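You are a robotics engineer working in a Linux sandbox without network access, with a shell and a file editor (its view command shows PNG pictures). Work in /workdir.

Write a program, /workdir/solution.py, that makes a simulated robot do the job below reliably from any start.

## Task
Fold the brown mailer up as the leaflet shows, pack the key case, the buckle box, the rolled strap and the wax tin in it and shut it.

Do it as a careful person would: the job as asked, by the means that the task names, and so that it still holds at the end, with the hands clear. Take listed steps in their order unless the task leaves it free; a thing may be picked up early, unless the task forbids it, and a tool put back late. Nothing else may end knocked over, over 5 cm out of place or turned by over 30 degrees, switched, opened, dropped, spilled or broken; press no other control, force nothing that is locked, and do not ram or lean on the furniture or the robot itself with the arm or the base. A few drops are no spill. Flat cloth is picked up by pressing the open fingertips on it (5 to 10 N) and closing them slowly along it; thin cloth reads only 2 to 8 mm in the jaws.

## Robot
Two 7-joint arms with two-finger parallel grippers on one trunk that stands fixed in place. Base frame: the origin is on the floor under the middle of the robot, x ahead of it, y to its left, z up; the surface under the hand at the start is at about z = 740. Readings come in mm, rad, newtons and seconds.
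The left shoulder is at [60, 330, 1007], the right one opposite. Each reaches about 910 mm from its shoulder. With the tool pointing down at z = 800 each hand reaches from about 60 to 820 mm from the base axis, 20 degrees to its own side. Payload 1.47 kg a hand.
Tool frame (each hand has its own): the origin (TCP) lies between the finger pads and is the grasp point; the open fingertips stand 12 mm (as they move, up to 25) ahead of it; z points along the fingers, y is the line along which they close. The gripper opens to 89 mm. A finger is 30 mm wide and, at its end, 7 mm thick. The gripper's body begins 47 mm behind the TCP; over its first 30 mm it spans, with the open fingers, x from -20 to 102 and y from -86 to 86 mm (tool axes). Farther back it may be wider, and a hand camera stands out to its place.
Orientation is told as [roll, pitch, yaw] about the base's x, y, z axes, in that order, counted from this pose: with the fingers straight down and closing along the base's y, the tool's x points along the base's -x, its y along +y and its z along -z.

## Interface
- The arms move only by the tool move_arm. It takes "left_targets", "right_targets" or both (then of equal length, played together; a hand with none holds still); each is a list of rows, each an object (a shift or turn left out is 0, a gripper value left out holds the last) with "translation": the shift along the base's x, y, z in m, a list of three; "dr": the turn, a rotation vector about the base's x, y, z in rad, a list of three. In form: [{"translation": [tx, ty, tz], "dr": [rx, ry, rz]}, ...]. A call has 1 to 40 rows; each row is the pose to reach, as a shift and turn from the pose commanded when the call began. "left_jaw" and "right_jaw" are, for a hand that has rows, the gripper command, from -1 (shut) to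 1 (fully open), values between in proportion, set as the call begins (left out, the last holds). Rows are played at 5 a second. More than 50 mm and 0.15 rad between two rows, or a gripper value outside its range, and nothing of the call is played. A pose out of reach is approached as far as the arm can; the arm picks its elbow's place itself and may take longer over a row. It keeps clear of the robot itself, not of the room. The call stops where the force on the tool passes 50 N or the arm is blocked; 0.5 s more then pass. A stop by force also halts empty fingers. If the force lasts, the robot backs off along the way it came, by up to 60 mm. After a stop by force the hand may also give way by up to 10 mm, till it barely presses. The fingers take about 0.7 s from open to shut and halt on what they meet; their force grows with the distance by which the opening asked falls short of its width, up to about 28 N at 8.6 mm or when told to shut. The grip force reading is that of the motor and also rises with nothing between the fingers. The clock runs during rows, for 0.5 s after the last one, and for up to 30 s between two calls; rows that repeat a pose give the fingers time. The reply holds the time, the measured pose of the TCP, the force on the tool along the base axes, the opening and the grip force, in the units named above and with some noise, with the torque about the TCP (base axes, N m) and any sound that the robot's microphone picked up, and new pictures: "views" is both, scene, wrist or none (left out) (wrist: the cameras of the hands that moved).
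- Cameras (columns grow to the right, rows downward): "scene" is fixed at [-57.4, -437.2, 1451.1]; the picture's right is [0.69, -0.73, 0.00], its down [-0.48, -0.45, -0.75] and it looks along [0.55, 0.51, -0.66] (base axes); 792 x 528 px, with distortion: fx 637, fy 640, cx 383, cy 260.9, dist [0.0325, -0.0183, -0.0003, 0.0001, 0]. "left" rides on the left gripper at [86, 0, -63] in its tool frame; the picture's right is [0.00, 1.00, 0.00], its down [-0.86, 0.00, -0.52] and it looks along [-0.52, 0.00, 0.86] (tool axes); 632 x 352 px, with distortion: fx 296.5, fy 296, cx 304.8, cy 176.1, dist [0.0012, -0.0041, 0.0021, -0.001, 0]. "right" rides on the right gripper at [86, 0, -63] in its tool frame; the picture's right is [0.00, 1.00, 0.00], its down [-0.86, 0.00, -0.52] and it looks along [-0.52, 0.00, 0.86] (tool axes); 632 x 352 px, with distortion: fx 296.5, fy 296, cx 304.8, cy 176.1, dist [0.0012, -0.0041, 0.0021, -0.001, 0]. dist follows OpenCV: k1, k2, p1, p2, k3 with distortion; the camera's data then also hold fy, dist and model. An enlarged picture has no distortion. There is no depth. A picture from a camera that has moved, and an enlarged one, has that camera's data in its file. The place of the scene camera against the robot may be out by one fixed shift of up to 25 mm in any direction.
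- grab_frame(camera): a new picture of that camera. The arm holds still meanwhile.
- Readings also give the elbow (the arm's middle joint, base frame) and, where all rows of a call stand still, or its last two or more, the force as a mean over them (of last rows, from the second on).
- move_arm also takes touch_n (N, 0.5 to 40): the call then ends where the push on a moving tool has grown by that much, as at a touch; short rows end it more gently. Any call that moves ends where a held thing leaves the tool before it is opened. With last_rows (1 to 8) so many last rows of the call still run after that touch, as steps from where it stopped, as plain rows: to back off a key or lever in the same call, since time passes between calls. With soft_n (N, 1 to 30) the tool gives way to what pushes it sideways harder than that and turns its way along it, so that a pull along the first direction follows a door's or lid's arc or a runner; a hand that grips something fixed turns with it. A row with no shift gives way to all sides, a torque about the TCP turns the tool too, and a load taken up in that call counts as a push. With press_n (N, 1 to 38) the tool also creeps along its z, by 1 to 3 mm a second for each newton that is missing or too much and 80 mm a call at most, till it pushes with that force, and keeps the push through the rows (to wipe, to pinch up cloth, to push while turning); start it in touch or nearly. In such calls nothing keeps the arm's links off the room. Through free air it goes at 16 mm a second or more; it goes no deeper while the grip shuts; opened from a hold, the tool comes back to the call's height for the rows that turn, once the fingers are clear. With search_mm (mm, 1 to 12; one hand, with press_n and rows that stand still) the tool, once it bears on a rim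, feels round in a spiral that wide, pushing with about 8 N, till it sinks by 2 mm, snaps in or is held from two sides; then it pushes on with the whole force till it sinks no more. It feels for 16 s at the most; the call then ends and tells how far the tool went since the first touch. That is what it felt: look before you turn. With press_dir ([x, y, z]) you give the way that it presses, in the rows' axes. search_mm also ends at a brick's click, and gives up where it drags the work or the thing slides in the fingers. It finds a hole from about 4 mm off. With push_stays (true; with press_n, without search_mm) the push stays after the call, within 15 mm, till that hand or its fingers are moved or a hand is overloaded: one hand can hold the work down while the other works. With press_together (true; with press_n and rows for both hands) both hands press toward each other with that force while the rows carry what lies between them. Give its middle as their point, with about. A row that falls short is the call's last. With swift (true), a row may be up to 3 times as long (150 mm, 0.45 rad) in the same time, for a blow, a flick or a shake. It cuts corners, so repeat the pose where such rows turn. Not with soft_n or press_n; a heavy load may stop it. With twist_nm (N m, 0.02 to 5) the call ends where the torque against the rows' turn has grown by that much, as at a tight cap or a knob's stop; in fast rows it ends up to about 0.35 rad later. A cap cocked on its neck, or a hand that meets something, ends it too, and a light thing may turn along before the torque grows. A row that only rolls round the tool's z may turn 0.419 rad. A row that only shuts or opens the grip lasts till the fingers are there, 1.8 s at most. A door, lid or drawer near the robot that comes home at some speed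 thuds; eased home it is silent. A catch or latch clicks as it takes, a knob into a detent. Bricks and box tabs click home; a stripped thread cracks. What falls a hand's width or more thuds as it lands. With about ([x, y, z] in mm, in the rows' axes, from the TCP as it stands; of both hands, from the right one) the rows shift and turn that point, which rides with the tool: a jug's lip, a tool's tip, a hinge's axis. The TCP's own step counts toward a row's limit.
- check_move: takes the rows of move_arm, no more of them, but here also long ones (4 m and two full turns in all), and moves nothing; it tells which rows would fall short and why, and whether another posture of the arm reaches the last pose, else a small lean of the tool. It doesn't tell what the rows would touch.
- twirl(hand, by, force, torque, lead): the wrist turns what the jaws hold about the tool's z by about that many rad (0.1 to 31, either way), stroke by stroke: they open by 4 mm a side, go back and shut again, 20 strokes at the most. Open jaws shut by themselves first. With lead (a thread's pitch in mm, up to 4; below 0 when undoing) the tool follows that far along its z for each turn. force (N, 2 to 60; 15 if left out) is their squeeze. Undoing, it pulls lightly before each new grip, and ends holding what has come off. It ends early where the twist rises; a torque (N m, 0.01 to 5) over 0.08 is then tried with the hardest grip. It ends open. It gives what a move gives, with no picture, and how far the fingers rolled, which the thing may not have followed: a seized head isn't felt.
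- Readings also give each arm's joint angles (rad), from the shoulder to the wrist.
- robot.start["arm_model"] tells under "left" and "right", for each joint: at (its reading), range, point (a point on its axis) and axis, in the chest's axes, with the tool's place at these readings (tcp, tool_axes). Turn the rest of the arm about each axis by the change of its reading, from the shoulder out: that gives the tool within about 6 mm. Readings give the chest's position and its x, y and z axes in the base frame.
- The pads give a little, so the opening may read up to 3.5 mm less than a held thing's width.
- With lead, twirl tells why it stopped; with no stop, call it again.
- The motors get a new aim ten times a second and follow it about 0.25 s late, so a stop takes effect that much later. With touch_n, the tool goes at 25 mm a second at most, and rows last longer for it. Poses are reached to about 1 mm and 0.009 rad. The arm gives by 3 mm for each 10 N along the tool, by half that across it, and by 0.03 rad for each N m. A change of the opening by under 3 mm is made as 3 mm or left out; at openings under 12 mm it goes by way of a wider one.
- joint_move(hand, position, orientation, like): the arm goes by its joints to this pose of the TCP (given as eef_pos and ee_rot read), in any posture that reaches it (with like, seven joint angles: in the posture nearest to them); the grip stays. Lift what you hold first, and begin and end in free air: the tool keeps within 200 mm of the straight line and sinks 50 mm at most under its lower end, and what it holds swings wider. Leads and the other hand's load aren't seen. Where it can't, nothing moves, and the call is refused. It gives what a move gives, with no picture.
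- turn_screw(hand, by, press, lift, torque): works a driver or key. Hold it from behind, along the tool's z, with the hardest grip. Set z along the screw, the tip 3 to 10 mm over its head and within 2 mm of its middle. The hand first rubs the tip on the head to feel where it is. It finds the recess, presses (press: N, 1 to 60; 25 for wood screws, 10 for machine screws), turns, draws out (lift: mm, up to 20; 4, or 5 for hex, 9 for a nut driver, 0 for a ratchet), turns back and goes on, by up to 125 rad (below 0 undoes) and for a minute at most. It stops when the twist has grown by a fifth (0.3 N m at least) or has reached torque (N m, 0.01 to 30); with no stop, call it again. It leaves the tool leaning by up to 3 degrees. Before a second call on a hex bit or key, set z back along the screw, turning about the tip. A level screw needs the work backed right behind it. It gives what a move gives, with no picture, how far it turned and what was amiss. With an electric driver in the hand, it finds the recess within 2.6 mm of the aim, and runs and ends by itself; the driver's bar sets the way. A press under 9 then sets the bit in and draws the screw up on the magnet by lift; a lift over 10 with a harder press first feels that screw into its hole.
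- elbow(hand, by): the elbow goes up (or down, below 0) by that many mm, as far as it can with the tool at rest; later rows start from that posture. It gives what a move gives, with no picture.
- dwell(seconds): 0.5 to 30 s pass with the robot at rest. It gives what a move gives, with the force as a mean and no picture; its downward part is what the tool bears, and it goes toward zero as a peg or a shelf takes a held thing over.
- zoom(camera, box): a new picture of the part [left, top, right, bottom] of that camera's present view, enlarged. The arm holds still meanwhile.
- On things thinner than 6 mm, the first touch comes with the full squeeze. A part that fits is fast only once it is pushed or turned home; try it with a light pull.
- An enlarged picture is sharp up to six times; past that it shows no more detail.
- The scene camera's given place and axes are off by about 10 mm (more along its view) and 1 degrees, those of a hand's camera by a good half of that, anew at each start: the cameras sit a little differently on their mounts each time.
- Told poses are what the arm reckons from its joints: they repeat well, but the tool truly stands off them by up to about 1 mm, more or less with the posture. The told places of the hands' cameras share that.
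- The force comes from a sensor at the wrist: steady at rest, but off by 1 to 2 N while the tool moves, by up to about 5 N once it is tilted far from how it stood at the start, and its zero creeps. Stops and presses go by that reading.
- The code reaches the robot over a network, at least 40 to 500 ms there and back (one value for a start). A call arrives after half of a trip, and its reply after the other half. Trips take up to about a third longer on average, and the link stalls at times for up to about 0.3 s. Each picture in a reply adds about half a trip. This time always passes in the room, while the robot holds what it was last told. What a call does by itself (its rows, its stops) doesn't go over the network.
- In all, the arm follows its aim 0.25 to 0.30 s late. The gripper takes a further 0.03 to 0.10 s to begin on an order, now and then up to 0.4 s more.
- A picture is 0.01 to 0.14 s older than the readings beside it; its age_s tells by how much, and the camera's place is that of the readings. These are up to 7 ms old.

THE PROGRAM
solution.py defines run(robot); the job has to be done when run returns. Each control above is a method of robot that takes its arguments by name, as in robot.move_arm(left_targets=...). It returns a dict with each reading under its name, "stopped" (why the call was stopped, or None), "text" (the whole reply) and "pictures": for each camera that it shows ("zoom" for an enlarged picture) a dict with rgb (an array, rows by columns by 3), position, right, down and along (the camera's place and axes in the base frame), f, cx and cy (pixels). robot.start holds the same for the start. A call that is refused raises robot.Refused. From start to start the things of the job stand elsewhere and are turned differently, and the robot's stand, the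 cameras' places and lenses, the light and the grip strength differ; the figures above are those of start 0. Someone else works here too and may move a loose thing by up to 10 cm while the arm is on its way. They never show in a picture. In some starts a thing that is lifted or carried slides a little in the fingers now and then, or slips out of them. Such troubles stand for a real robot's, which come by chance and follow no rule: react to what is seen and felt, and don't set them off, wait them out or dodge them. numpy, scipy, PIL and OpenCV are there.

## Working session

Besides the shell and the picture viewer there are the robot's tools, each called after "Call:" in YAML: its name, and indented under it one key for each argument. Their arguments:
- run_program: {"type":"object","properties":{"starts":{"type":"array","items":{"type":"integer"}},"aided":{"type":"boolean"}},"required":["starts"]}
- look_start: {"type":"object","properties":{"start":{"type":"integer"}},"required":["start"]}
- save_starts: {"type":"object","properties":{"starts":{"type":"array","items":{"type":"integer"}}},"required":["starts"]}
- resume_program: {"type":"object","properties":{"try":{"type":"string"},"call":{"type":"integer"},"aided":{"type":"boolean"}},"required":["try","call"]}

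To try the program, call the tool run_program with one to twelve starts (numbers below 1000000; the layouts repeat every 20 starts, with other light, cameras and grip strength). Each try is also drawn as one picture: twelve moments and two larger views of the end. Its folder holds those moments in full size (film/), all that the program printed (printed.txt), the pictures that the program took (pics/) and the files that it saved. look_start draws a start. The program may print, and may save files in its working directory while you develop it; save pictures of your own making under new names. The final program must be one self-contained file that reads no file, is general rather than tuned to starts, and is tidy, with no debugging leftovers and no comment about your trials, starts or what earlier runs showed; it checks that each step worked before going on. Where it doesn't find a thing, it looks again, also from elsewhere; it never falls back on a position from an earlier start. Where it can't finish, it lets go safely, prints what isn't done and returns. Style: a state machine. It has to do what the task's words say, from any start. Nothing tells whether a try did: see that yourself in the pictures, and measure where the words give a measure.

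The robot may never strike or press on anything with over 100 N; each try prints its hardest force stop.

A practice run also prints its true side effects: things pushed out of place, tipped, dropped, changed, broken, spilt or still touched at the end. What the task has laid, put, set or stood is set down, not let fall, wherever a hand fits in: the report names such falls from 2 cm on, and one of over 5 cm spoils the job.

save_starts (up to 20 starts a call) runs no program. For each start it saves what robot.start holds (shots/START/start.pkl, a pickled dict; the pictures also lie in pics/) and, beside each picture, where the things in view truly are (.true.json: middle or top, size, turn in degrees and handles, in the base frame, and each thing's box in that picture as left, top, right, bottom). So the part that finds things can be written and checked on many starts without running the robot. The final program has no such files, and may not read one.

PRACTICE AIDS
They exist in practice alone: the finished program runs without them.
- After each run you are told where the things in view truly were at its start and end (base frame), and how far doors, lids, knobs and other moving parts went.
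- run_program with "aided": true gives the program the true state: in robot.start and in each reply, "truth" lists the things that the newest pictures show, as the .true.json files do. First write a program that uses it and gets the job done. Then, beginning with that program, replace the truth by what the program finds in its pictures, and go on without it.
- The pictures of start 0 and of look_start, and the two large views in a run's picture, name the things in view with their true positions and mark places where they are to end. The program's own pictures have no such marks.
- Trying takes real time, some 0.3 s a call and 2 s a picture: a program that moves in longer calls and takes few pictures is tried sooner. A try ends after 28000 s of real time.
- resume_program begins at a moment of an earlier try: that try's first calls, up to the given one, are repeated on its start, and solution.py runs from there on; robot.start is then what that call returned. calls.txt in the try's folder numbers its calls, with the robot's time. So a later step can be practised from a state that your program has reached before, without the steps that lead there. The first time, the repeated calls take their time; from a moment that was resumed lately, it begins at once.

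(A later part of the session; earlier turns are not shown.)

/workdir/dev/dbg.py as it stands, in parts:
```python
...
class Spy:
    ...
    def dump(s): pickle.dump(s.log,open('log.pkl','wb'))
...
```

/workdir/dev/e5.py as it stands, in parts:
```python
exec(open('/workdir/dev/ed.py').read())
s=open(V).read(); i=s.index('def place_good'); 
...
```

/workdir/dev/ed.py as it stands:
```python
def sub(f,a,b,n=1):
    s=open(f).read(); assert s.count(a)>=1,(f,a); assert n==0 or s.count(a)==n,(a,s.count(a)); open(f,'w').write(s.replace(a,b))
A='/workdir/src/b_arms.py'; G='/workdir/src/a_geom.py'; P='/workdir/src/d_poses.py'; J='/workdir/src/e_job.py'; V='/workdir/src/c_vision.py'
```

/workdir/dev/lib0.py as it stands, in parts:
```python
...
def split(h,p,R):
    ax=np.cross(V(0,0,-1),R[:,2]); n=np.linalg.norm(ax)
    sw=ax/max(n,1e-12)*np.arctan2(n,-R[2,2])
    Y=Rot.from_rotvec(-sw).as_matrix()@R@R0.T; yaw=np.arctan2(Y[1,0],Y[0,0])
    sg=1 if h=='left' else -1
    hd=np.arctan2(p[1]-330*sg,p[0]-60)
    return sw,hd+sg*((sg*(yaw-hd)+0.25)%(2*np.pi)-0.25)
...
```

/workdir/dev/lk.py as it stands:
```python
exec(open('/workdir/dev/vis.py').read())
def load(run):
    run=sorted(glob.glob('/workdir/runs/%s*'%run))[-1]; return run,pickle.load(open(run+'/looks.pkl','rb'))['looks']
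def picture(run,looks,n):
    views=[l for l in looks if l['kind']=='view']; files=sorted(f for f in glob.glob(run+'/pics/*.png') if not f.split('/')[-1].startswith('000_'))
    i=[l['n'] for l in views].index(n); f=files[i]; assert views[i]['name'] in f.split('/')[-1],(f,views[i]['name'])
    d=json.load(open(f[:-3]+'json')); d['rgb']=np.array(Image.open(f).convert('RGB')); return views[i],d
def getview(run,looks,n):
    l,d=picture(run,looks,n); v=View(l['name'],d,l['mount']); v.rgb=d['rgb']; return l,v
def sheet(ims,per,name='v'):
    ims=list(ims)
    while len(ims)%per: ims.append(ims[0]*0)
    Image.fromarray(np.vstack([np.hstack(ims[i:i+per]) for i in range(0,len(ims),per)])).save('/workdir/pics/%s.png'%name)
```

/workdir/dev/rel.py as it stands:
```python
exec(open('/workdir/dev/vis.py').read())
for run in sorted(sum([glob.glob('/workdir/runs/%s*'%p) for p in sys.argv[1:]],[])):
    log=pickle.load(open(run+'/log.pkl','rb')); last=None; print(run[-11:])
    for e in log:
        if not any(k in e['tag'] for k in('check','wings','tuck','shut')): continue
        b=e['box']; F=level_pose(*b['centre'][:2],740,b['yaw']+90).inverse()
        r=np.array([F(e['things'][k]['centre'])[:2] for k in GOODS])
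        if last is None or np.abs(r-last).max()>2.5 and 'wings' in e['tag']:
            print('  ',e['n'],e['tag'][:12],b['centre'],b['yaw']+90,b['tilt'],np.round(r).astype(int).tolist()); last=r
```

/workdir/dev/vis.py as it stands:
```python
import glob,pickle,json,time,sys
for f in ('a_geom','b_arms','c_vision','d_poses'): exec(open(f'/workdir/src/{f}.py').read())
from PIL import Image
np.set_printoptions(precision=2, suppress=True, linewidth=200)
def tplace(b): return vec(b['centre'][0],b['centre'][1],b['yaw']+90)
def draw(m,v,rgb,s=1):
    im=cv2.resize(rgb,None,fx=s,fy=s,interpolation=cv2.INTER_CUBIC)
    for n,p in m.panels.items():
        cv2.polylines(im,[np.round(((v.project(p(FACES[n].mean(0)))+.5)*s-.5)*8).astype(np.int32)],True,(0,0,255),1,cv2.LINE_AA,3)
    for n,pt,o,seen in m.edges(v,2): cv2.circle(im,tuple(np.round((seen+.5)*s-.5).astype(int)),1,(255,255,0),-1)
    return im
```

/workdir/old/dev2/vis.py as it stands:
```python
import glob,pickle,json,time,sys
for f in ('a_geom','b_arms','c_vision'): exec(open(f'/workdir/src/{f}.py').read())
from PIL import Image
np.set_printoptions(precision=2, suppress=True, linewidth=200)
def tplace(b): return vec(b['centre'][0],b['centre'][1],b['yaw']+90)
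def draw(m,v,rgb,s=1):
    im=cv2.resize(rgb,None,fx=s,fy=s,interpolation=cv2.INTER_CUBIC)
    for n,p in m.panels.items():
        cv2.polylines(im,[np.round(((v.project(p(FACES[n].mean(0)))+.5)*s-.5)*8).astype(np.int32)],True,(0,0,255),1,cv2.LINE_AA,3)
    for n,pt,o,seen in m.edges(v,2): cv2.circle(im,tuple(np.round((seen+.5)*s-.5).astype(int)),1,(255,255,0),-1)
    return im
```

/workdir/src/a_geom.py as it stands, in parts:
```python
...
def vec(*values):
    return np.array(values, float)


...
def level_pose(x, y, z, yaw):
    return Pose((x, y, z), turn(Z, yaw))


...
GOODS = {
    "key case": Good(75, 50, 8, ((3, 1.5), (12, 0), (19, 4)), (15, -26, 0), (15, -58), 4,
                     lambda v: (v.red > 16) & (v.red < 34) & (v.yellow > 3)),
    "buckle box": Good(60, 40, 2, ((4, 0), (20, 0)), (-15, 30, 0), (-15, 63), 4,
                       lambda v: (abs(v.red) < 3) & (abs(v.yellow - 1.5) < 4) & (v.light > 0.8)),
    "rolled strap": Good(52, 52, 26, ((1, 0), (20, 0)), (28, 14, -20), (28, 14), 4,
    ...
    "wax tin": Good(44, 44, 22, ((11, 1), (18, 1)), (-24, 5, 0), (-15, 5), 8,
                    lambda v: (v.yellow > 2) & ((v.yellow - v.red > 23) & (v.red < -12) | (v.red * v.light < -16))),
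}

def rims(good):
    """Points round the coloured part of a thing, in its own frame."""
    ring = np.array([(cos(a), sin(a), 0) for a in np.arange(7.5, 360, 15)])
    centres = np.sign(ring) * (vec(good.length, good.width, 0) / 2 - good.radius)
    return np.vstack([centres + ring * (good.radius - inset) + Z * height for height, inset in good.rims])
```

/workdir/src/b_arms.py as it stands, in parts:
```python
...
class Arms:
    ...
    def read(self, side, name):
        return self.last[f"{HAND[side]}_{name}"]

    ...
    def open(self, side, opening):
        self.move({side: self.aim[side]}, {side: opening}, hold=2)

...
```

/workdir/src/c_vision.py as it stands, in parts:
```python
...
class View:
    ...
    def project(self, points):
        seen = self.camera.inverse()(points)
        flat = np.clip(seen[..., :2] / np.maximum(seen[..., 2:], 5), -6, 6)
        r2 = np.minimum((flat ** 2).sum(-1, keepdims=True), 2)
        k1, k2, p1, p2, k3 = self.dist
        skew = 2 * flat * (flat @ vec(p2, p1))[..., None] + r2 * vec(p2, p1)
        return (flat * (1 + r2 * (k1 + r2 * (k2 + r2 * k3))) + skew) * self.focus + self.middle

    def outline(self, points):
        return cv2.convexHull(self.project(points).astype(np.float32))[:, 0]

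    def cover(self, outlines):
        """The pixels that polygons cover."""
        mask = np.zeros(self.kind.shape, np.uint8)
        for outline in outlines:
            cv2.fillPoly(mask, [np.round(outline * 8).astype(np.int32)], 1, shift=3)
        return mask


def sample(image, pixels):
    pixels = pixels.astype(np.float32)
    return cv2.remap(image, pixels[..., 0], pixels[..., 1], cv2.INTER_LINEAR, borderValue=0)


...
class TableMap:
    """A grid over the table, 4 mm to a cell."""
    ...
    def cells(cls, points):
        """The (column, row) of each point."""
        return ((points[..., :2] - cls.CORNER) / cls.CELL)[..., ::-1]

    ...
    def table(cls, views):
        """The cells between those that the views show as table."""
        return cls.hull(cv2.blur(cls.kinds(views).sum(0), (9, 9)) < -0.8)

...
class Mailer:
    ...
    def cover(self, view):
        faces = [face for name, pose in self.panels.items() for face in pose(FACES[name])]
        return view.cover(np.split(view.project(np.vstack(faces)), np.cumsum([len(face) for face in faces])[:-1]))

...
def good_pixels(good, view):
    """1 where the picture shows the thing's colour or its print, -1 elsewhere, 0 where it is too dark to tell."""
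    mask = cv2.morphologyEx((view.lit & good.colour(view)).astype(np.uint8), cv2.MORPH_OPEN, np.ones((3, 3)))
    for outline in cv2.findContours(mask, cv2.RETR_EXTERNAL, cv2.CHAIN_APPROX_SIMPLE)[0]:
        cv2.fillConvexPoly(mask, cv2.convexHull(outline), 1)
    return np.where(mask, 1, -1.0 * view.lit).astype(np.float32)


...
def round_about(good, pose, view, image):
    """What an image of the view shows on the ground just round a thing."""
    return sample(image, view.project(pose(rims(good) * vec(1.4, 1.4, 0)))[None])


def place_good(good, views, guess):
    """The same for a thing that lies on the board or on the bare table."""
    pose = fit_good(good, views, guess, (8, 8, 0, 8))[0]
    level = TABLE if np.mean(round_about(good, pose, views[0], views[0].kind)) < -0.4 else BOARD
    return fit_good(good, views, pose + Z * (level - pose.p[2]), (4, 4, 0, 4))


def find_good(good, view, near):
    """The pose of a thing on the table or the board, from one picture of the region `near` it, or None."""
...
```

View /workdir/pics/v.png

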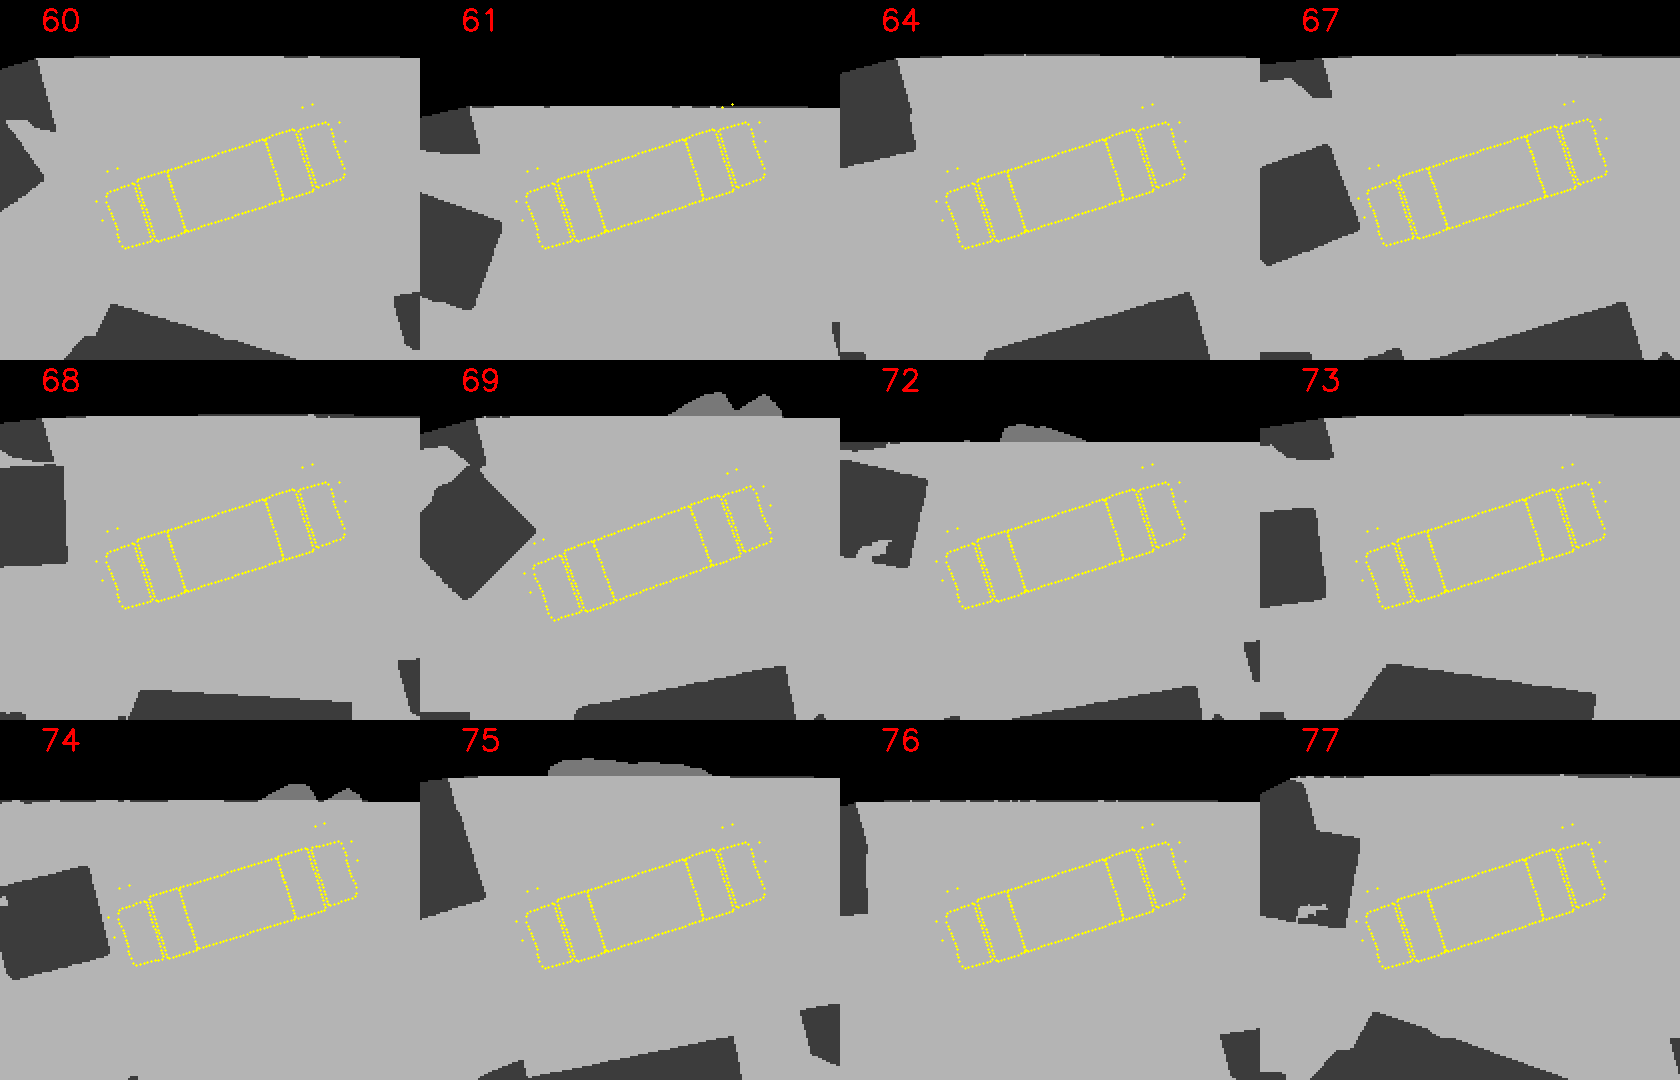

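```bash
cd /workdir; for s in 68 72; do grep -n -B3 -A2 "STOP.*force\|STOP.*50" runs/062_start$s/trace.txt | cut -c1-220 | head -24; echo; done; grep -h STOP runs/062*/trace.txt | sed 's/.*STOP//; s/row [0-9]*//' | cut -c1-70 | sort | uniq -c;  awk '/== pack the key/{p=1} /== pack the buckle/{p=0} p' runs/062_start72/trace.txt | cut -c1-200; python3 dev/rel.py 062
```

```text
99-208 t459 L[-6 -1 -1]w0 R[2 1 21]w0 (471,211,-0) 18/0 LO=3
100-209 t462 L[-6 -0 -1]w0 R[3 1 21]w0 (471,211,-0) 18/0 LO=8
101-210 t464 L[-5 0 -2]w0 R[3 1 21]w0 (471,211,-0) 18/0 LO=13 LT=2
102:211 t465 L[0 0 0]w0 R[-1 -0 1]w0 (471,210,-0) 17/0 LO=0 LT=1 STOP stopped in row 4 (right hand): the force on the tool passed its limit at 50 N (the reading
103-!!  Trouble('the finger slipped off the edge')
104-== recover at call 211 t465
--
228-442 t899 L[-0 1 -0]w0 R[0 -0 -0]w50 (500,150,-0) 22/0 
229-   look [500.6 149.8  22.1] misfit 0.007 0.2s err [ 0.6 -0.2  0.1] 
230-   good key case [523.8 131.  823.8] 22.1 share 0.94 moved [-0.2 -0.1  0. ] err [-1.2 -1.  -0.7] 0.1
231:450 t915 L[-0 0 -0]w0 R[0 -0 0]w50 (500,150,-0) 22/0  STOP stopped in row 9 (right hand): the force on the tool changed by as much as was asked; the 
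232-451 t916 L[-0 0 -0]w0 R[-0 -0 -0]w55 (500,150,-0) 22/0 
233-453 t923 L[-0 0 0]w0 R[-0 -0 0]w16 (500,150,-0) 22/0 
--
240-466 t946 L[-0 0 -0]w0 R[-0 -0 0]w40 (500,149,-0) 22/0 
241-   look [500.6 148.2  22.1] misfit 0.005 0.4s err [ 0.6 -0.8  0.1] 
242-   good buckle box [474.3 169.7 822.7] 22.1 share 1.01 moved [-0.  0. -2.] err [-0.7 -0.3 -2.3] 0.1
243:474 t962 L[-0 -0 0]w0 R[0 0 0]w40 (500,149,-0) 22/0  STOP stopped in row 10 (right hand): the force on the tool changed by as much as was asked; the
244-475 t964 L[-0 0 0]w0 R[0 0 -0]w45 (500,149,-0) 22/0 
245-477 t970 L[-0 1 -0]w0 R[0 -0 -0]w16 (500,149,-0) 22/0 
--
251-490 t993 L[-0 0 0]w0 R[0 -0 -0]w52 (500,149,-0) 22/0 
252-   look [501.  149.   22.2] misfit 0.009 0.3s err [ 1.  -0.   0.2] 
253-   good rolled strap [520.9 172.8 824.4] 2.2 share 0.99 moved [-0.7 -0.   1. ] err [-2.1 -0.1 -0.6] 64.2

98-205 t435 L[-5 1 -1]w0 R[2 0 21]w0 (470,208,-0) 18/0 
99-206 t437 L[-5 0 -1]w0 R[3 0 21]w0 (470,208,-0) 18/0 LO=4
100-207 t439 L[-4 1 -1]w0 R[3 0 21]w0 (470,208,-0) 18/0 LO=8
101:208 t440 L[0 0 -0]w0 R[-1 -0 2]w0 (470,208,-0) 18/0 LO=0 STOP stopped in row 4 (right hand): the force on the tool passed its limit at 50 N (the reading
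102-!!  Trouble('the finger slipped off the edge')
103-== recover at call 208 t440
--
215-439 t856 L[1 0 -0]w0 R[-0 0 0]w50 (500,148,-0) 22/0 
216-   look [502.4 149.3  22.1] misfit 0.004 0.2s err [2.4 1.3 0.1] 
217-   good key case [525.5 130.7 825. ] 22.1 share 0.94 moved [0.  0.  0.5] err [-0.5  1.8  1.5] 0.1
218:447 t870 L[0 0 0]w0 R[-0 0 0]w50 (500,148,-0) 22/0  STOP stopped in row 8 (right hand): the force on the tool changed by as much as was asked; the 
219-448 t871 L[0 0 -0]w0 R[-0 -0 0]w55 (500,148,-0) 22/0 
220-450 t878 L[0 0 -0]w0 R[-0 0 0]w16 (500,148,-0) 22/0 
--
227-463 t899 L[0 -0 -0]w0 R[-0 0 0]w40 (501,146,-0) 22/0 
228-   look [502.6 148.   22.1] misfit 0.006 0.4s err [1.6 2.  0.1] 
229-   good buckle box [479.8 170.8 820.1] 22.2 share 1.02 moved [ 1.9  0.7 -4. ] err [ 0.8  1.9 -2.9] 0.2
230:471 t914 L[0 -0 -0]w0 R[0 0 1]w40 (501,146,-0) 22/0  STOP stopped in row 11 (right hand): the force on the tool changed by as much as was asked; the
231-472 t915 L[0 -0 -0]w0 R[-0 0 0]w45 (501,146,-0) 22/0 
232-474 t922 L[1 -0 0]w0 R[0 -0 0]w16 (501,146,-0) 22/0 
--
239-487 t942 L[0 0 -0]w0 R[0 0 0]w51 (500,147,-0) 22/0 
240-   look [503.  147.7  22.1] misfit 0.007 0.3s err [3.  0.7 0.1] 
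241-   good rolled strap [524.4 171.1 823.5] 2.1 share 1.01 moved [0.7 0.  0. ] err [ 1.4  1.1 -0.5] -39.9

     44  stopped in  (right hand): the force on the tool changed by as much as
      2  stopped in  (right hand): the force on the tool passed its limit at 5
     10  stopped in  (right hand): the held thing left the tool; the commanded
== pack the key case at call 392 t774
395 t781 L[1 0 -0]w0 R[-0 -0 0]w89 (500,148,-0) 22/0 
!!  Trouble('the key case is not to be seen')
== recover at call 410 t807
   measure [500.4 149.8  21.9] misfit 0.013 2.1s err [ 0.4  1.8 -0.1] 
== pack the key case at call 417 t819
433 t849 L[0 0 -0]w0 R[0 -0 -0]w70 (500,148,-0) 22/0 
   good key case [ 376.6 -118.9  749. ] -12.7 share 1.00 moved [-0.2  0.1  0. ] err [2.6 2.1 0.5] 0.2
   good key case [ 376.3 -119.3  749. ] -12.7 share 0.94 moved [ 0.2 -0.1  0. ] err [2.3 1.7 0.5] 0.2
439 t856 L[1 0 -0]w0 R[-0 0 0]w50 (500,148,-0) 22/0 
   look [502.4 149.3  22.1] misfit 0.004 0.2s err [2.4 1.3 0.1] 
   good key case [525.5 130.7 825. ] 22.1 share 0.94 moved [0.  0.  0.5] err [-0.5  1.8  1.5] 0.1
447 t870 L[0 0 0]w0 R[-0 0 0]w50 (500,148,-0) 22/0  STOP stopped in row 8 (right hand): the force on the tool changed by as much as was asked; the 
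448 t871 L[0 0 -0]w0 R[-0 -0 0]w55 (500,148,-0) 22/0 
450 t878 L[0 0 -0]w0 R[-0 0 0]w16 (500,148,-0) 22/0 
   MOVED key case [526.0, 129.0, 752.0] -> [540.0, 100.0, 752.0] 22.0 0
452 t883 L[0 0 -0]w0 R[-0 0 0]w16 (501,146,-0) 22/0 
062_start60
   453 check the go [499.0, 148.0, 741.0] 22.0 0 [[18, -59], [-13, 64], [31, 13], [-15, 5]]
   478 fold the win [501.0, 147.0, 741.0] 21.0 0 [[14, -59], [-21, 66], [27, 14], [-24, 5]]
062_start61
   555 check the go [501.0, 149.0, 741.0] 22.0 0 [[19, -59], [-11, 63], [32, 13], [-15, 2]]
   580 fold the win [505.0, 149.0, 742.0] 23.0 0 [[15, -57], [-18, 65], [29, 14], [-24, 4]]
062_start64
   480 check the go [501.0, 149.0, 741.0] 22.0 0 [[19, -59], [-13, 64], [30, 14], [-18, 3]]
   505 fold the win [505.0, 150.0, 741.0] 22.0 0 [[15, -59], [-21, 65], [26, 14], [-27, 3]]
062_start67
   431 check the go [500.0, 147.0, 741.0] 22.0 0 [[19, -59], [-13, 64], [29, 14], [-17, 5]]
062_start68
   522 check the go [500.0, 149.0, 741.0] 22.0 0 [[19, -57], [-13, 66], [32, 15], [-14, 5]]
   547 fold the win [503.0, 150.0, 741.0] 22.0 0 [[14, -57], [-21, 66], [29, 15], [-23, 5]]
062_start69
062_start72
   519 check the go [500.0, 147.0, 741.0] 22.0 0 [[19, -59], [-14, 63], [32, 14], [-15, 4]]
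   544 fold the win [503.0, 149.0, 741.0] 21.0 0 [[13, -60], [-23, 63], [29, 14], [-24, 4]]
062_start73
   497 check the go [497.0, 149.0, 741.0] 22.0 0 [[19, -59], [-12, 65], [30, 13], [-16, 4]]
   518 fold the win [501.0, 151.0, 742.0] 21.0 0 [[19, -59], [-15, 66], [29, 14], [-18, 5]]
   522 fold the win [501.0, 150.0, 741.0] 22.0 0 [[15, -59], [-20, 65], [27, 13], [-25, 5]]
062_start74
   455 check the go [500.0, 149.0, 741.0] 22.0 0 [[17, -57], [-13, 61], [31, 13], [-16, 4]]
   480 fold the win [504.0, 151.0, 741.0] 22.0 0 [[14, -57], [-18, 61], [29, 13], [-23, 4]]
062_start75
   453 check the go [500.0, 149.0, 741.0] 22.0 0 [[20, -59], [-11, 65], [31, 13], [-15, 5]]
   478 fold the win [504.0, 149.0, 742.0] 23.0 0 [[15, -59], [-18, 65], [29, 14], [-23, 5]]
062_start76
   452 check the go [500.0, 148.0, 741.0] 22.0 0 [[18, -58], [-12, 65], [31, 15], [-15, 6]]
   477 fold the win [503.0, 150.0, 741.0] 22.0 0 [[12, -58], [-19, 64], [27, 14], [-24, 5]]
062_start77
   499 check the go [501.0, 148.0, 741.0] 22.0 0 [[17, -59], [-12, 66], [32, 14], [-15, 6]]
   524 fold the win [504.0, 150.0, 741.0] 21.0 0 [[13, -59], [-21, 66], [27, 14], [-24, 6]]
```

```bash
cd /workdir; python3 - <<'EOF'
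exec(open('/workdir/dev/lk.py').read())
run,looks=load('062_start72'); ims=[]
L=pickle.load(open(run+'/log.pkl','rb')); print([e['stopped'] for e in L if e['n']==208])
for l in looks:
    if l['kind']=='view' and 'pack the key' in l['tag'] and l['n']<432:
        _,v=getview(run,looks,l['n']); g=GOODS['key case']; px=good_pixels(g,v); im=v.rgb.copy(); im[px>0]=im[px>0]//2+(0,0,127); ims.append(im)
        t=l['things'].get('key case'); T=level_pose(*t['centre'][:2],749,t['yaw']); p,sh=place_good(g,[v],T)
        tab=sample(TableMap.table([v]).astype(np.float32),TableMap.cells(T.p)[None,None])
        print(l['n'],v.camera.p,t['centre'],v.project(T.p),'share %.2f'%sh,'alone %.2f'%np.mean(round_about(g,p+Z*15,v,px)),'on table',tab,find_good(g,v,vec(470,-210)) is not None)
sheet(ims[:8],2)
EOF
```

```text
['stopped in row 4 (right hand): the force on the tool passed its limit at 50 N (the readings are from after the stop); the commanded pose is now the measured one']
398 [ 444.97 -213.05 1111.53] [374.0, -121.0, 758.0] [382.43  77.21] share 0.15 alone -1.00 on table [[1.]] False
401 [ 554.15 -213.55 1111.04] [374.0, -121.0, 758.0] [386.52 -22.09] share 0.09 alone -0.50 on table [[0.]] False
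404 [ 334.95 -213.05 1111.44] [374.0, -121.0, 758.0] [378.86 169.98] share 0.09 alone -1.00 on table [[1.]] False
407 [ 445.27  -43.14 1111.33] [374.0, -121.0, 758.0] [238.3   75.33] share -0.70 alone -1.00 on table [[1.]] False
410 [ 445.63 -333.14 1111.84] [374.0, -121.0, 758.0] [482.63  79.55] share 0.19 alone -1.00 on table [[1.]] False
422 [ 445.94 -212.98 1111.55] [374.0, -121.0, 758.0] [383.91  77.49] share 0.13 alone -1.00 on table [[1.]] False
425 [ 554.35 -213.35 1110.64] [374.0, -121.0, 758.0] [386.9  -21.82] share 0.11 alone -0.50 on table [[0.]] False
428 [ 335.77 -213.06 1111.04] [374.0, -121.0, 758.0] [379.  169.3] share 0.00 alone -1.00 on table [[1.]] False
431 [ 445.35  -42.97 1111.35] [374.0, -121.0, 758.0] [239.62  76.35] share 0.71 alone -1.00 on table [[1.]] True
```

View /workdir/pics/v.png

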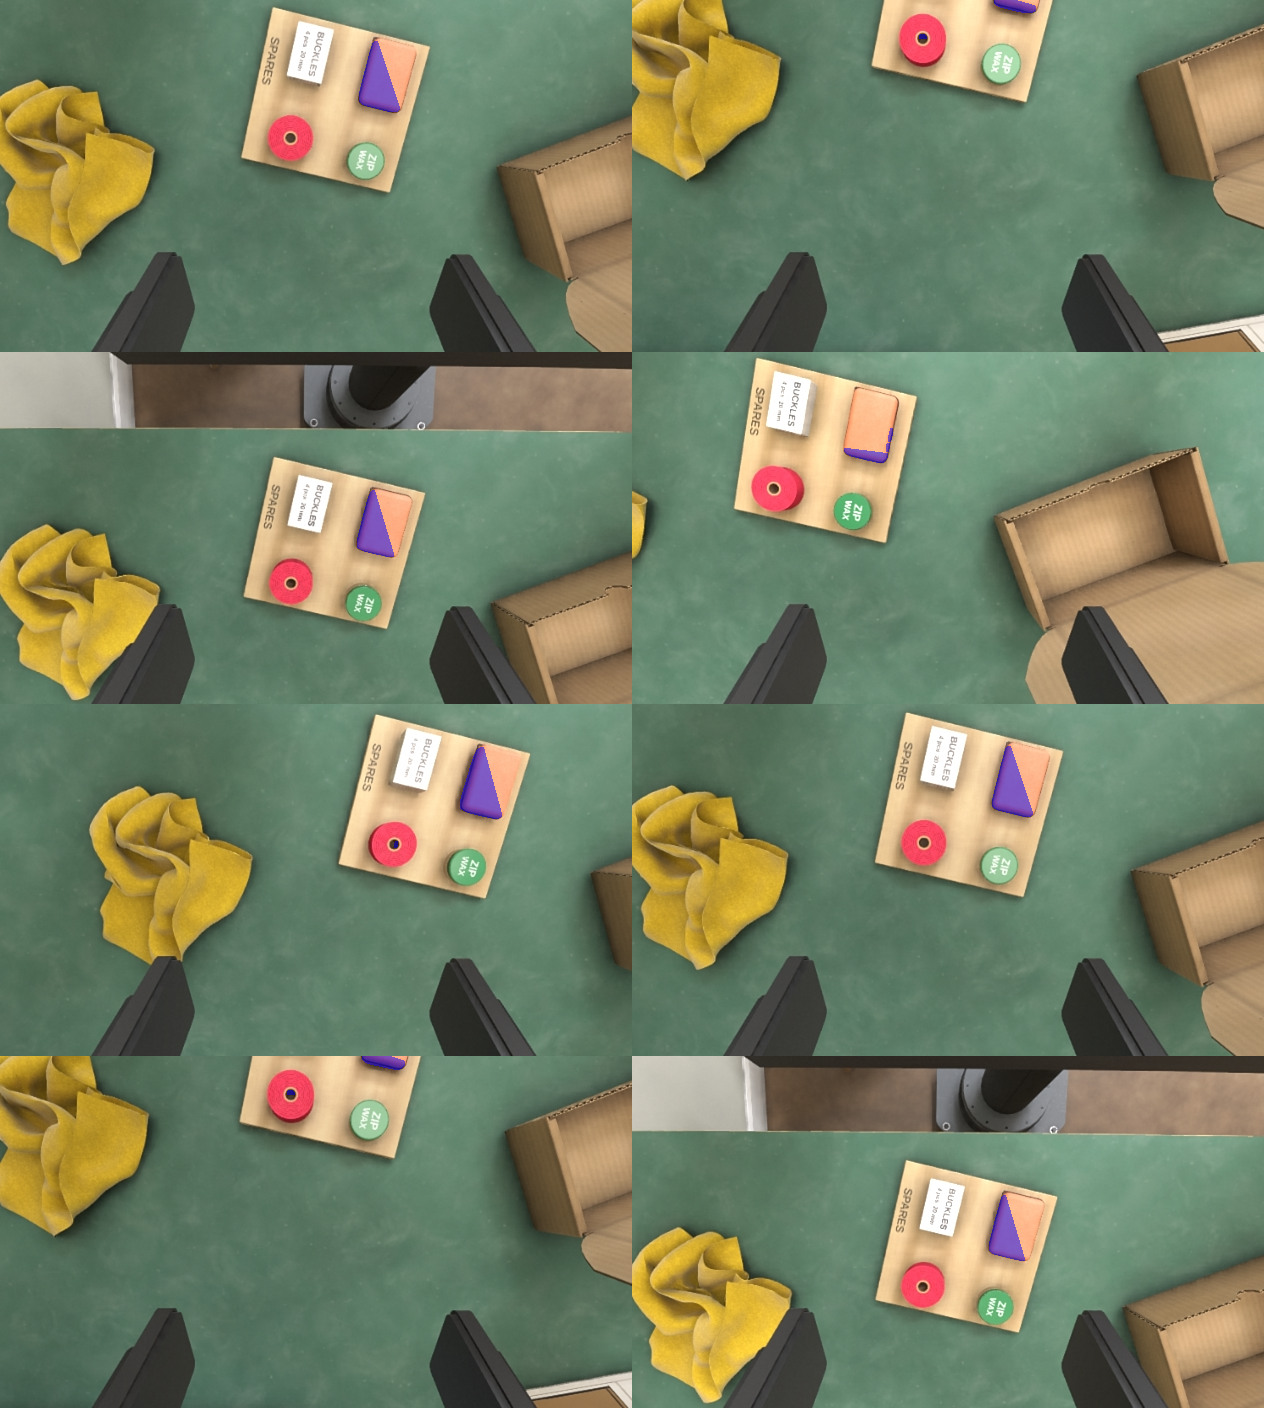

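```bash
cd /workdir; cat > dev/t50.py <<'EOF'
exec(open('/workdir/dev/lk.py').read())
out=[]
for r in sorted(sum([glob.glob('/workdir/runs/%s*'%a) for a in sys.argv[1:]],[])):
    run,looks=load(r.split('/')[-1])
    for l in looks:
        if l['kind']=='view' and l['name']=='right' and (l['tag'][:4]=='pack' or 'check the goods' in l['tag']):
            _,v=getview(run,looks,l['n'])
            for name,g in GOODS.items():
                t=l['things'].get(name)
                if not t: continue
                H=g.rims[-1][0]; T=level_pose(t['centre'][0],t['centre'][1],t['centre'][2]-H/2,t['yaw'])
                if T.p[2]<745 and 'check' not in l['tag']: continue
                top=rims(g)[-24:]*vec(.75,.75,1); o=v.outline(T(top))
                if o.min()<5 or o[:,0].max()>627 or o[:,1].max()>(240 if not l['held'] else 345): continue
                if l['held'] and (l['held']!=name or v.camera.p[1]<50): continue
                m=v.cover([o])>0; ring=(v.cover([v.outline(T(rims(g)*vec(1.6,1.6,1)))])>0)&~(v.cover([v.outline(T(rims(g)*vec(1.25,1.25,1)))])>0)
                f=lambda k:np.stack([v.red[k],v.yellow[k],v.light[k],*np.moveaxis(v.rgb[k],1,0)],1)[::max(1,k.sum()//300)]
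                out.append(dict(run=r[-2:],n=l['n'],name=name,z=v.camera.p[2],held=l['held'],top=f(m),ring=f(ring&v.lit),frac=(good_pixels(g,v)[m]>0).mean(),tag=l['tag']))
pickle.dump(out,open('/tmp/t50.pkl','wb'))
EOF
OMP_NUM_THREADS=1 python3 dev/t50.py 058 062; python3 - <<'EOF'
import pickle,numpy as np
np.set_printoptions(precision=1,suppress=True,linewidth=200)
O=pickle.load(open('/tmp/t50.pkl','rb'))
for name in ('key case','buckle box','rolled strap','wax tin'):
    print(name)
    for run in sorted({o['run'] for o in O}):
        S=[o for o in O if o['name']==name and o['run']==run]
        if not S: continue
        T=np.array([np.median(o['top'],0) for o in S]); R=np.array([np.percentile(o['ring'],90,axis=0) for o in S if len(o['ring'])>5])
        print(' ',run,len(S),'top red %.0f..%.0f yel %.0f..%.0f light %.1f..%.1f'%(T[:,0].min(),T[:,0].max(),T[:,1].min(),T[:,1].max(),T[:,2].min(),T[:,2].max()),'R max %d'%T[:,3].max(),'frac min %.2f'%min(o['frac'] for o in S),'ring red90 %.0f'%R[:,0].max() if name=='key case' else '')
EOF
```

```text
key case
  42 5 top red 23..28 yel 9..10 light 0.8..1.7 R max 231 frac min 1.00 ring red90 12
  43 4 top red 23..27 yel 9..10 light 0.8..1.6 R max 240 frac min 1.00 ring red90 11
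  45 7 top red 13..29 yel 5..8 light 0.9..1.8 R max 251 frac min 0.47 ring red90 12
  46 3 top red 20..26 yel 8..9 light 0.9..1.6 R max 253 frac min 0.99 ring red90 11
  50 4 top red 22..28 yel 10..10 light 0.8..1.8 R max 236 frac min 1.00 ring red90 11
  59 4 top red 19..26 yel 9..10 light 1.0..1.5 R max 255 frac min 1.00 ring red90 11
  60 5 top red 19..28 yel 8..9 light 1.2..1.7 R max 255 frac min 0.95 ring red90 12
  61 3 top red 20..25 yel 9..10 light 0.9..1.5 R max 246 frac min 1.00 ring red90 10
  64 4 top red 17..28 yel 9..9 light 0.9..1.7 R max 255 frac min 1.00 ring red90 11
  67 4 top red 24..28 yel 10..10 light 0.7..1.6 R max 225 frac min 0.97 ring red90 12
  68 5 top red 24..28 yel 9..9 light 0.9..1.7 R max 229 frac min 0.99 ring red90 12
  72 9 top red 10..27 yel 6..9 light 1.0..1.8 R max 255 frac min 0.00 ring red90 10
  73 6 top red 21..29 yel 8..9 light 0.8..1.9 R max 237 frac min 1.00 ring red90 13
  74 4 top red 22..26 yel 10..10 light 1.1..1.5 R max 228 frac min 1.00 ring red90 9
  75 5 top red 24..28 yel 9..10 light 0.8..1.7 R max 215 frac min 1.00 ring red90 12
  76 4 top red 24..29 yel 9..10 light 0.9..1.8 R max 216 frac min 1.00 ring red90 12
  77 5 top red 18..26 yel 10..10 light 0.9..1.9 R max 255 frac min 0.99 ring red90 10
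buckle box
  42 6 top red 0..1 yel 1..3 light 1.2..2.7 R max 251 frac min 1.00 
  43 4 top red 0..1 yel 1..3 light 1.1..2.6 R max 255 frac min 1.00 
  45 6 top red -1..1 yel -2..2 light 1.2..2.4 R max 250 frac min 1.00 
  46 5 top red -1..1 yel -1..2 light 1.3..2.5 R max 255 frac min 1.00 
  50 4 top red 0..1 yel 1..3 light 1.4..2.6 R max 223 frac min 1.00 
  59 6 top red -1..1 yel 0..2 light 1.4..2.4 R max 255 frac min 1.00 
  60 6 top red -2..1 yel -1..3 light 1.0..2.5 R max 255 frac min 1.00 
  61 4 top red -0..0 yel 1..2 light 1.2..2.2 R max 247 frac min 1.00 
  64 6 top red -3..1 yel 0..2 light 1.2..2.6 R max 255 frac min 1.00 
  67 6 top red -1..1 yel 1..3 light 0.9..2.9 R max 255 frac min 1.00 
  68 6 top red -1..1 yel -0..4 light 1.1..3.3 R max 254 frac min 1.00 
  72 11 top red -1..1 yel -1..2 light 1.3..2.4 R max 255 frac min 1.00 
  73 7 top red -1..1 yel 1..2 light 1.2..2.6 R max 229 frac min 1.00 
  74 6 top red -0..1 yel 2..3 light 1.0..2.6 R max 254 frac min 1.00 
  75 6 top red 0..1 yel 1..3 light 1.2..3.4 R max 255 frac min 1.00 
  76 5 top red 0..2 yel 1..4 light 1.2..2.9 R max 238 frac min 1.00 
  77 6 top red -0..1 yel 2..3 light 1.2..2.7 R max 254 frac min 1.00 
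rolled strap
  42 5 top red 45..47 yel -7..-6 light 0.6..1.4 R max 222 frac min 1.00 
  43 5 top red 45..46 yel -7..-5 light 0.4..1.3 R max 230 frac min 1.00 
  45 8 top red 9..47 yel -8..2 light 0.4..1.4 R max 240 frac min 0.98 
  46 5 top red 41..46 yel -7..-6 light 0.6..1.2 R max 252 frac min 1.00 
  50 4 top red 46..48 yel -6..-5 light 0.6..1.1 R max 176 frac min 1.00 
  59 5 top red 41..46 yel -7..-5 light 0.6..1.3 R max 234 frac min 1.00 
  60 6 top red 14..47 yel -7..1 light 0.5..1.3 R max 230 frac min 0.98 
  61 4 top red 42..45 yel -7..-5 light 0.6..1.1 R max 226 frac min 1.00 
  64 6 top red 46..48 yel -7..-5 light 0.6..1.4 R max 247 frac min 1.00 
  67 5 top red 43..47 yel -6..-5 light 0.4..1.4 R max 238 frac min 1.00 
  68 6 top red 8..47 yel -7..2 light 0.5..1.4 R max 217 frac min 0.98 
  72 11 top red 39..46 yel -7..-6 light 0.6..1.4 R max 255 frac min 1.00 
  73 3 top red 46..50 yel -7..-6 light 0.6..1.0 R max 163 frac min 1.00 
  74 5 top red 44..46 yel -6..-5 light 0.5..1.4 R max 237 frac min 1.00 
  75 5 top red 46..49 yel -7..-6 light 0.5..1.4 R max 207 frac min 1.00 
  76 5 top red 47..48 yel -7..-5 light 0.6..1.3 R max 186 frac min 1.00 
  77 5 top red 43..46 yel -6..-5 light 0.5..1.4 R max 232 frac min 1.00 
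wax tin
  42 7 top red -23..-10 yel 8..19 light 0.6..1.5 R max 118 frac min 0.87 
  43 5 top red -22..-8 yel 6..21 light 0.5..1.9 R max 158 frac min 1.00 
  45 10 top red -24..-7 yel 4..17 light 0.6..2.0 R max 181 frac min 0.07 
  46 6 top red -23..-15 yel 12..17 light 0.6..1.1 R max 101 frac min 1.00 
  50 5 top red -22..-11 yel 7..20 light 0.6..1.7 R max 125 frac min 1.00 
  59 6 top red -22..-15 yel 12..17 light 0.6..1.1 R max 94 frac min 1.00 
  60 6 top red -25..-20 yel 15..17 light 0.7..1.1 R max 74 frac min 1.00 
  61 6 top red -19..-12 yel 10..17 light 0.6..1.2 R max 110 frac min 1.00 
  64 14 top red -24..-7 yel 5..18 light 0.6..2.1 R max 188 frac min 0.03 
  67 6 top red -21..-11 yel 8..21 light 0.5..1.6 R max 129 frac min 1.00 
  68 7 top red -24..-17 yel 13..20 light 0.5..1.3 R max 79 frac min 1.00 
  72 10 top red -23..-8 yel 6..19 light 0.6..1.8 R max 177 frac min 1.00 
  73 5 top red -25..-14 yel 10..20 light 0.6..1.4 R max 96 frac min 1.00 
  74 6 top red -21..-9 yel 8..19 light 0.6..1.7 R max 135 frac min 0.99 
  75 6 top red -22..-12 yel 10..19 light 0.5..1.3 R max 89 frac min 1.00 
  76 5 top red -24..-14 yel 10..21 light 0.6..1.2 R max 81 frac min 1.00 
  77 9 top red -22..-7 yel 5..19 light 0.6..2.1 R max 166 frac min 0.27 
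```

```bash
cd /workdir; python3 - <<'EOF'
exec(open('/workdir/dev/lk.py').read())
O=pickle.load(open('/tmp/t50.pkl','rb'))
def plot(sets,fx,fy,xr,yr):
    im=np.full((400,630,3),255,np.uint8)
    for pts,c in sets:
        x=np.interp(fx(pts),xr,(0,629)).astype(int); y=np.interp(fy(pts),yr,(399,0)).astype(int); im[y,x]=c
    for t in np.linspace(*xr,6): cv2.putText(im,'%g'%t,(int(np.interp(t,xr,(0,600))),395),0,.4,(0,0,0))
    for t in np.linspace(*yr,6): cv2.putText(im,'%g'%t,(0,int(np.interp(t,yr,(385,10)))),0,.4,(0,0,0))
    return im
g=lambda name,k:np.vstack([o[k] for o in O if o['name']==name]).astype(float)
K=[(g('key case','ring'),(0,0,255)),(g('key case','top'),(255,0,0))]; T=[(g('wax tin','ring'),(0,0,255)),(g('wax tin','top'),(255,0,0))]
ims=[plot(K,lambda p:p[:,3]-p[:,4],lambda p:p[:,0],(0,150),(0,35)),plot(K,lambda p:p[:,3:].sum(1),lambda p:p[:,0],(0,750),(0,35)),
 plot(T,lambda p:p[:,2],lambda p:p[:,0],(0,3),(-30,10)),plot(T,lambda p:p[:,1],lambda p:p[:,0],(-5,25),(-30,10))]
sheet(ims,2)
ims=[]
for o in O:
    if o['name']=='wax tin' and o['frac']<.95:
        print(o['run'],o['n'],o['tag'],round(o['z']),o['held'],round(o['frac'],2),np.median(o['top'],0))
        run,looks=load(('062' if int(o['run'])>=60 else '058')+'_start'+o['run']); l,v=getview(run,looks,o['n']); c=v.project(vec(*l['things']['wax tin']['centre'])).astype(int)
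        im=np.pad(v.rgb,((80,80),(80,80),(0,0)))[c[1]:c[1]+160,c[0]:c[0]+160]; ims.append(im)
sheet(ims,8,'w')
EOF
```

```text
42 493 check the goods 960 None 0.87 [-10.23   7.87   1.26  97.   134.   111.  ]
45 367 pack the key case 1124 None 0.07 [ -6.88   4.1    1.97 181.   211.   170.  ]
45 370 pack the key case 1124 None 0.14 [ -6.98   4.37   1.99 176.   205.   165.  ]
45 464 check the goods 962 None 0.93 [ -9.56   7.57   1.1  113.   144.   105.  ]
64 364 pack the key case 1116 None 0.17 [ -6.83   4.91   2.09 164.   185.   155.  ]
64 370 pack the key case 1116 None 0.03 [ -7.07   5.22   1.94 188.   211.5  177.5 ]
64 442 pack the wax tin 1116 None 0.28 [ -6.89   4.97   2.08 185.   208.   175.  ]
64 448 pack the wax tin 1116 None 0.04 [ -6.98   5.11   1.96 173.   195.   163.5 ]
77 401 pack the key case 1108 None 0.27 [ -6.98   5.5    2.01 162.   210.   189.  ]
77 473 pack the wax tin 1108 None 0.28 [ -6.86   5.39   2.01 166.   215.   193.  ]
```

View /workdir/pics/v.png

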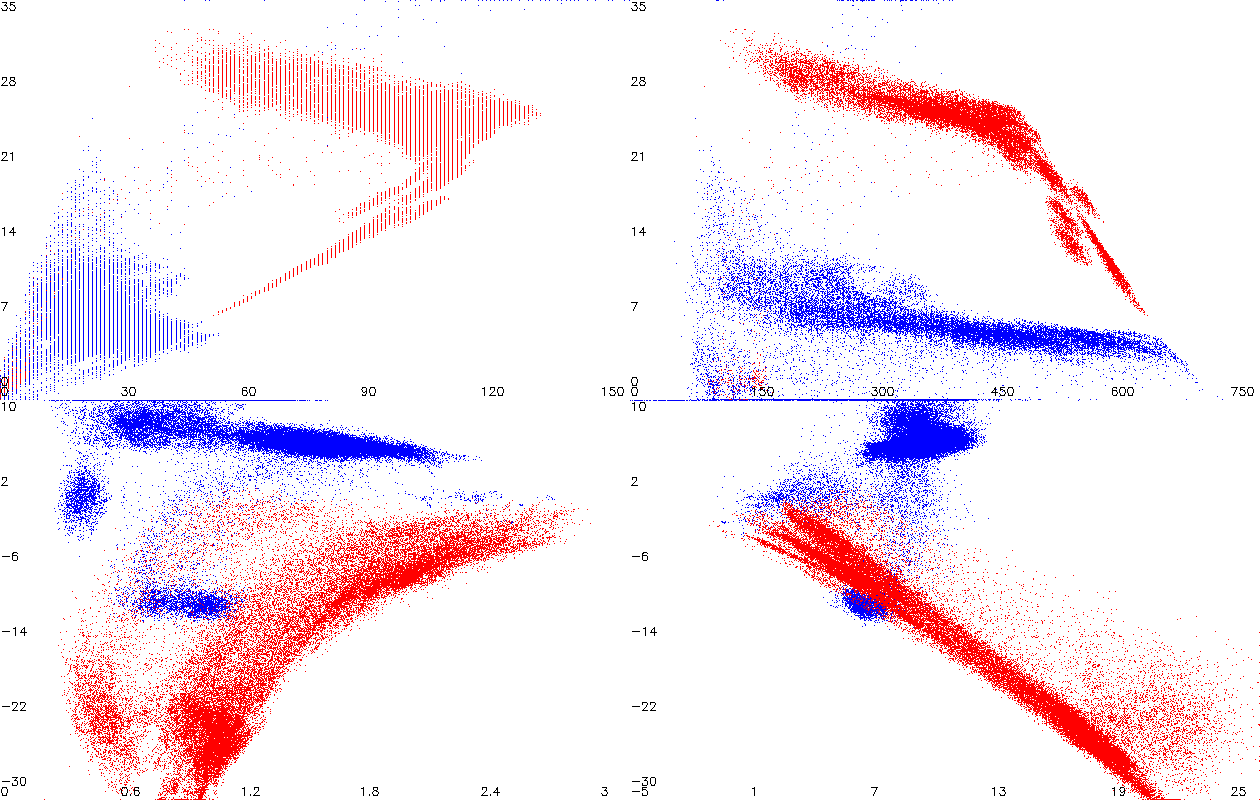

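View /workdir/pics/w.png

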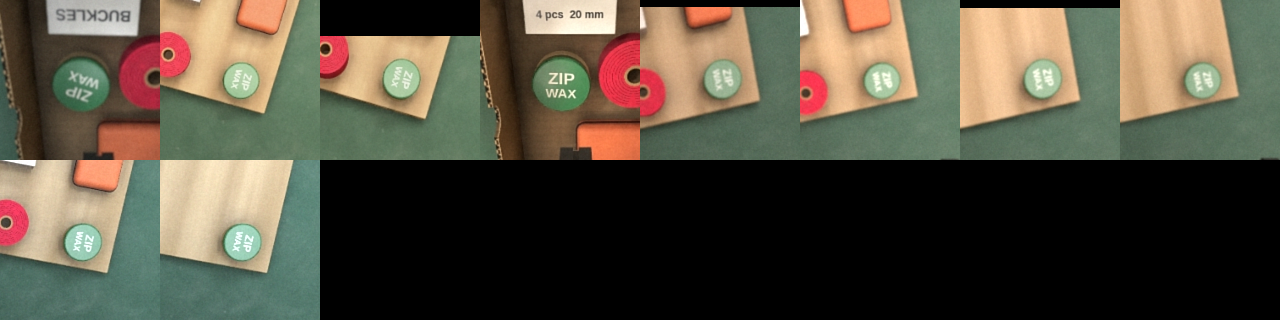

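```bash
cd /workdir; cat > /tmp/e.py <<'EOF'
exec(open('/workdir/dev/ed.py').read())
sub(G,"lambda v: (v.red > 16) & (v.red < 34) & (v.yellow > 3)),","lambda v: ((v.red > 16) | (v.warmth > 60)) & (v.red < 34) & (v.yellow > 3) & (v.yellow < 20)),")
sub(G,"lambda v: (v.yellow > 2) & ((v.yellow - v.red > 23) & (v.red < -12) | (v.red * v.light < -16))),",
 "lambda v: (v.yellow > 2) & ((v.yellow - v.red > 23) & (v.red < -12) | (v.red * v.light < -16)\n                                                | (v.red < -4) & (v.light > 1.65))),")
EOF
python3 /tmp/e.py; cat > dev/t51.py <<'EOF'
exec(open('/workdir/dev/lk.py').read())
from multiprocessing import Pool
def one(r):
    run,looks=load(r.split('/')[-1]); out=[]
    for l in looks:
        if l['kind']=='view' and l['name']=='right' and l['tag'][:4]=='pack' and not l['held']:
            _,v=getview(run,looks,l['n'])
            if v.camera.p[2]<1080: continue
            near=v.camera.p[:2]+(25,0)
            for name,g in GOODS.items():
                t=l['things'].get(name); on=t is not None and t['centre'][2]>755
                vis=on and (abs(v.outline(level_pose(*t['centre'][:2],749,t['yaw'])(rims(g)))-(316,150))<(312,146)).all()
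                p=find_good(g,v,near)
                err=None if p is None or t is None else np.linalg.norm(p.p[:2]-t['centre'][:2])
                out.append((r[-2:],l['n'],name,bool(on),bool(vis),p is not None,err))
    return out
R=sum(Pool(2).map(one,sorted(sum([glob.glob('/workdir/runs/%s*'%a) for a in sys.argv[1:]],[]))),[])
print('visible',sum(r[4] for r in R),'missed',[r[:3] for r in R if r[4] and not r[5]])
print('wrong',[(r[:5],r[6] and round(r[6])) for r in R if r[5] and (r[6] is None or r[6]>8)])
EOF
OMP_NUM_THREADS=1 python3 dev/t51.py 058 062; OMP_NUM_THREADS=1 python3 dev/t50.py 058 062; python3 - <<'EOF'
import pickle
O=pickle.load(open('/tmp/t50.pkl','rb')); print([(o['run'],o['n'],o['name'],round(o['frac'],2)) for o in O if o['frac']<.95])
EOF
```

```text
visible 110 missed []
wrong [(('77', 476, 'buckle box', False, False), 297)]
[('42', 493, 'wax tin', np.float64(0.87)), ('45', 464, 'wax tin', np.float64(0.93)), ('60', 454, 'key case', np.float64(0.95))]
```

```bash
cd /workdir; python3 - <<'EOF'
exec(open('/workdir/dev/lk.py').read())
run,looks=load('062_start77'); l,v=getview(run,looks,476); g=GOODS['buckle box']; p=find_good(g,v,v.camera.p[:2]+(25,0)); print(p.p,place_good(g,[v],p)[1],l['things']['buckle box'])
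im=v.rgb.copy(); cv2.polylines(im,[v.outline(p(rims(g))).astype(np.int32)],True,(255,0,0)); im2=im.copy(); im2[good_pixels(g,v)>0]=(0,0,255); sheet([im,im2],2)
EOF
```

```text
[735.21  72.63 749.  ] 1.0560484 {'name': 'buckle box', 'centre': [467.0, 201.0, 753.0], 'size': [60.0, 40.0, 20.0], 'yaw': 22.0, 'tilt': 0, 'foot_top_z': [743.0, 763.0]}
```

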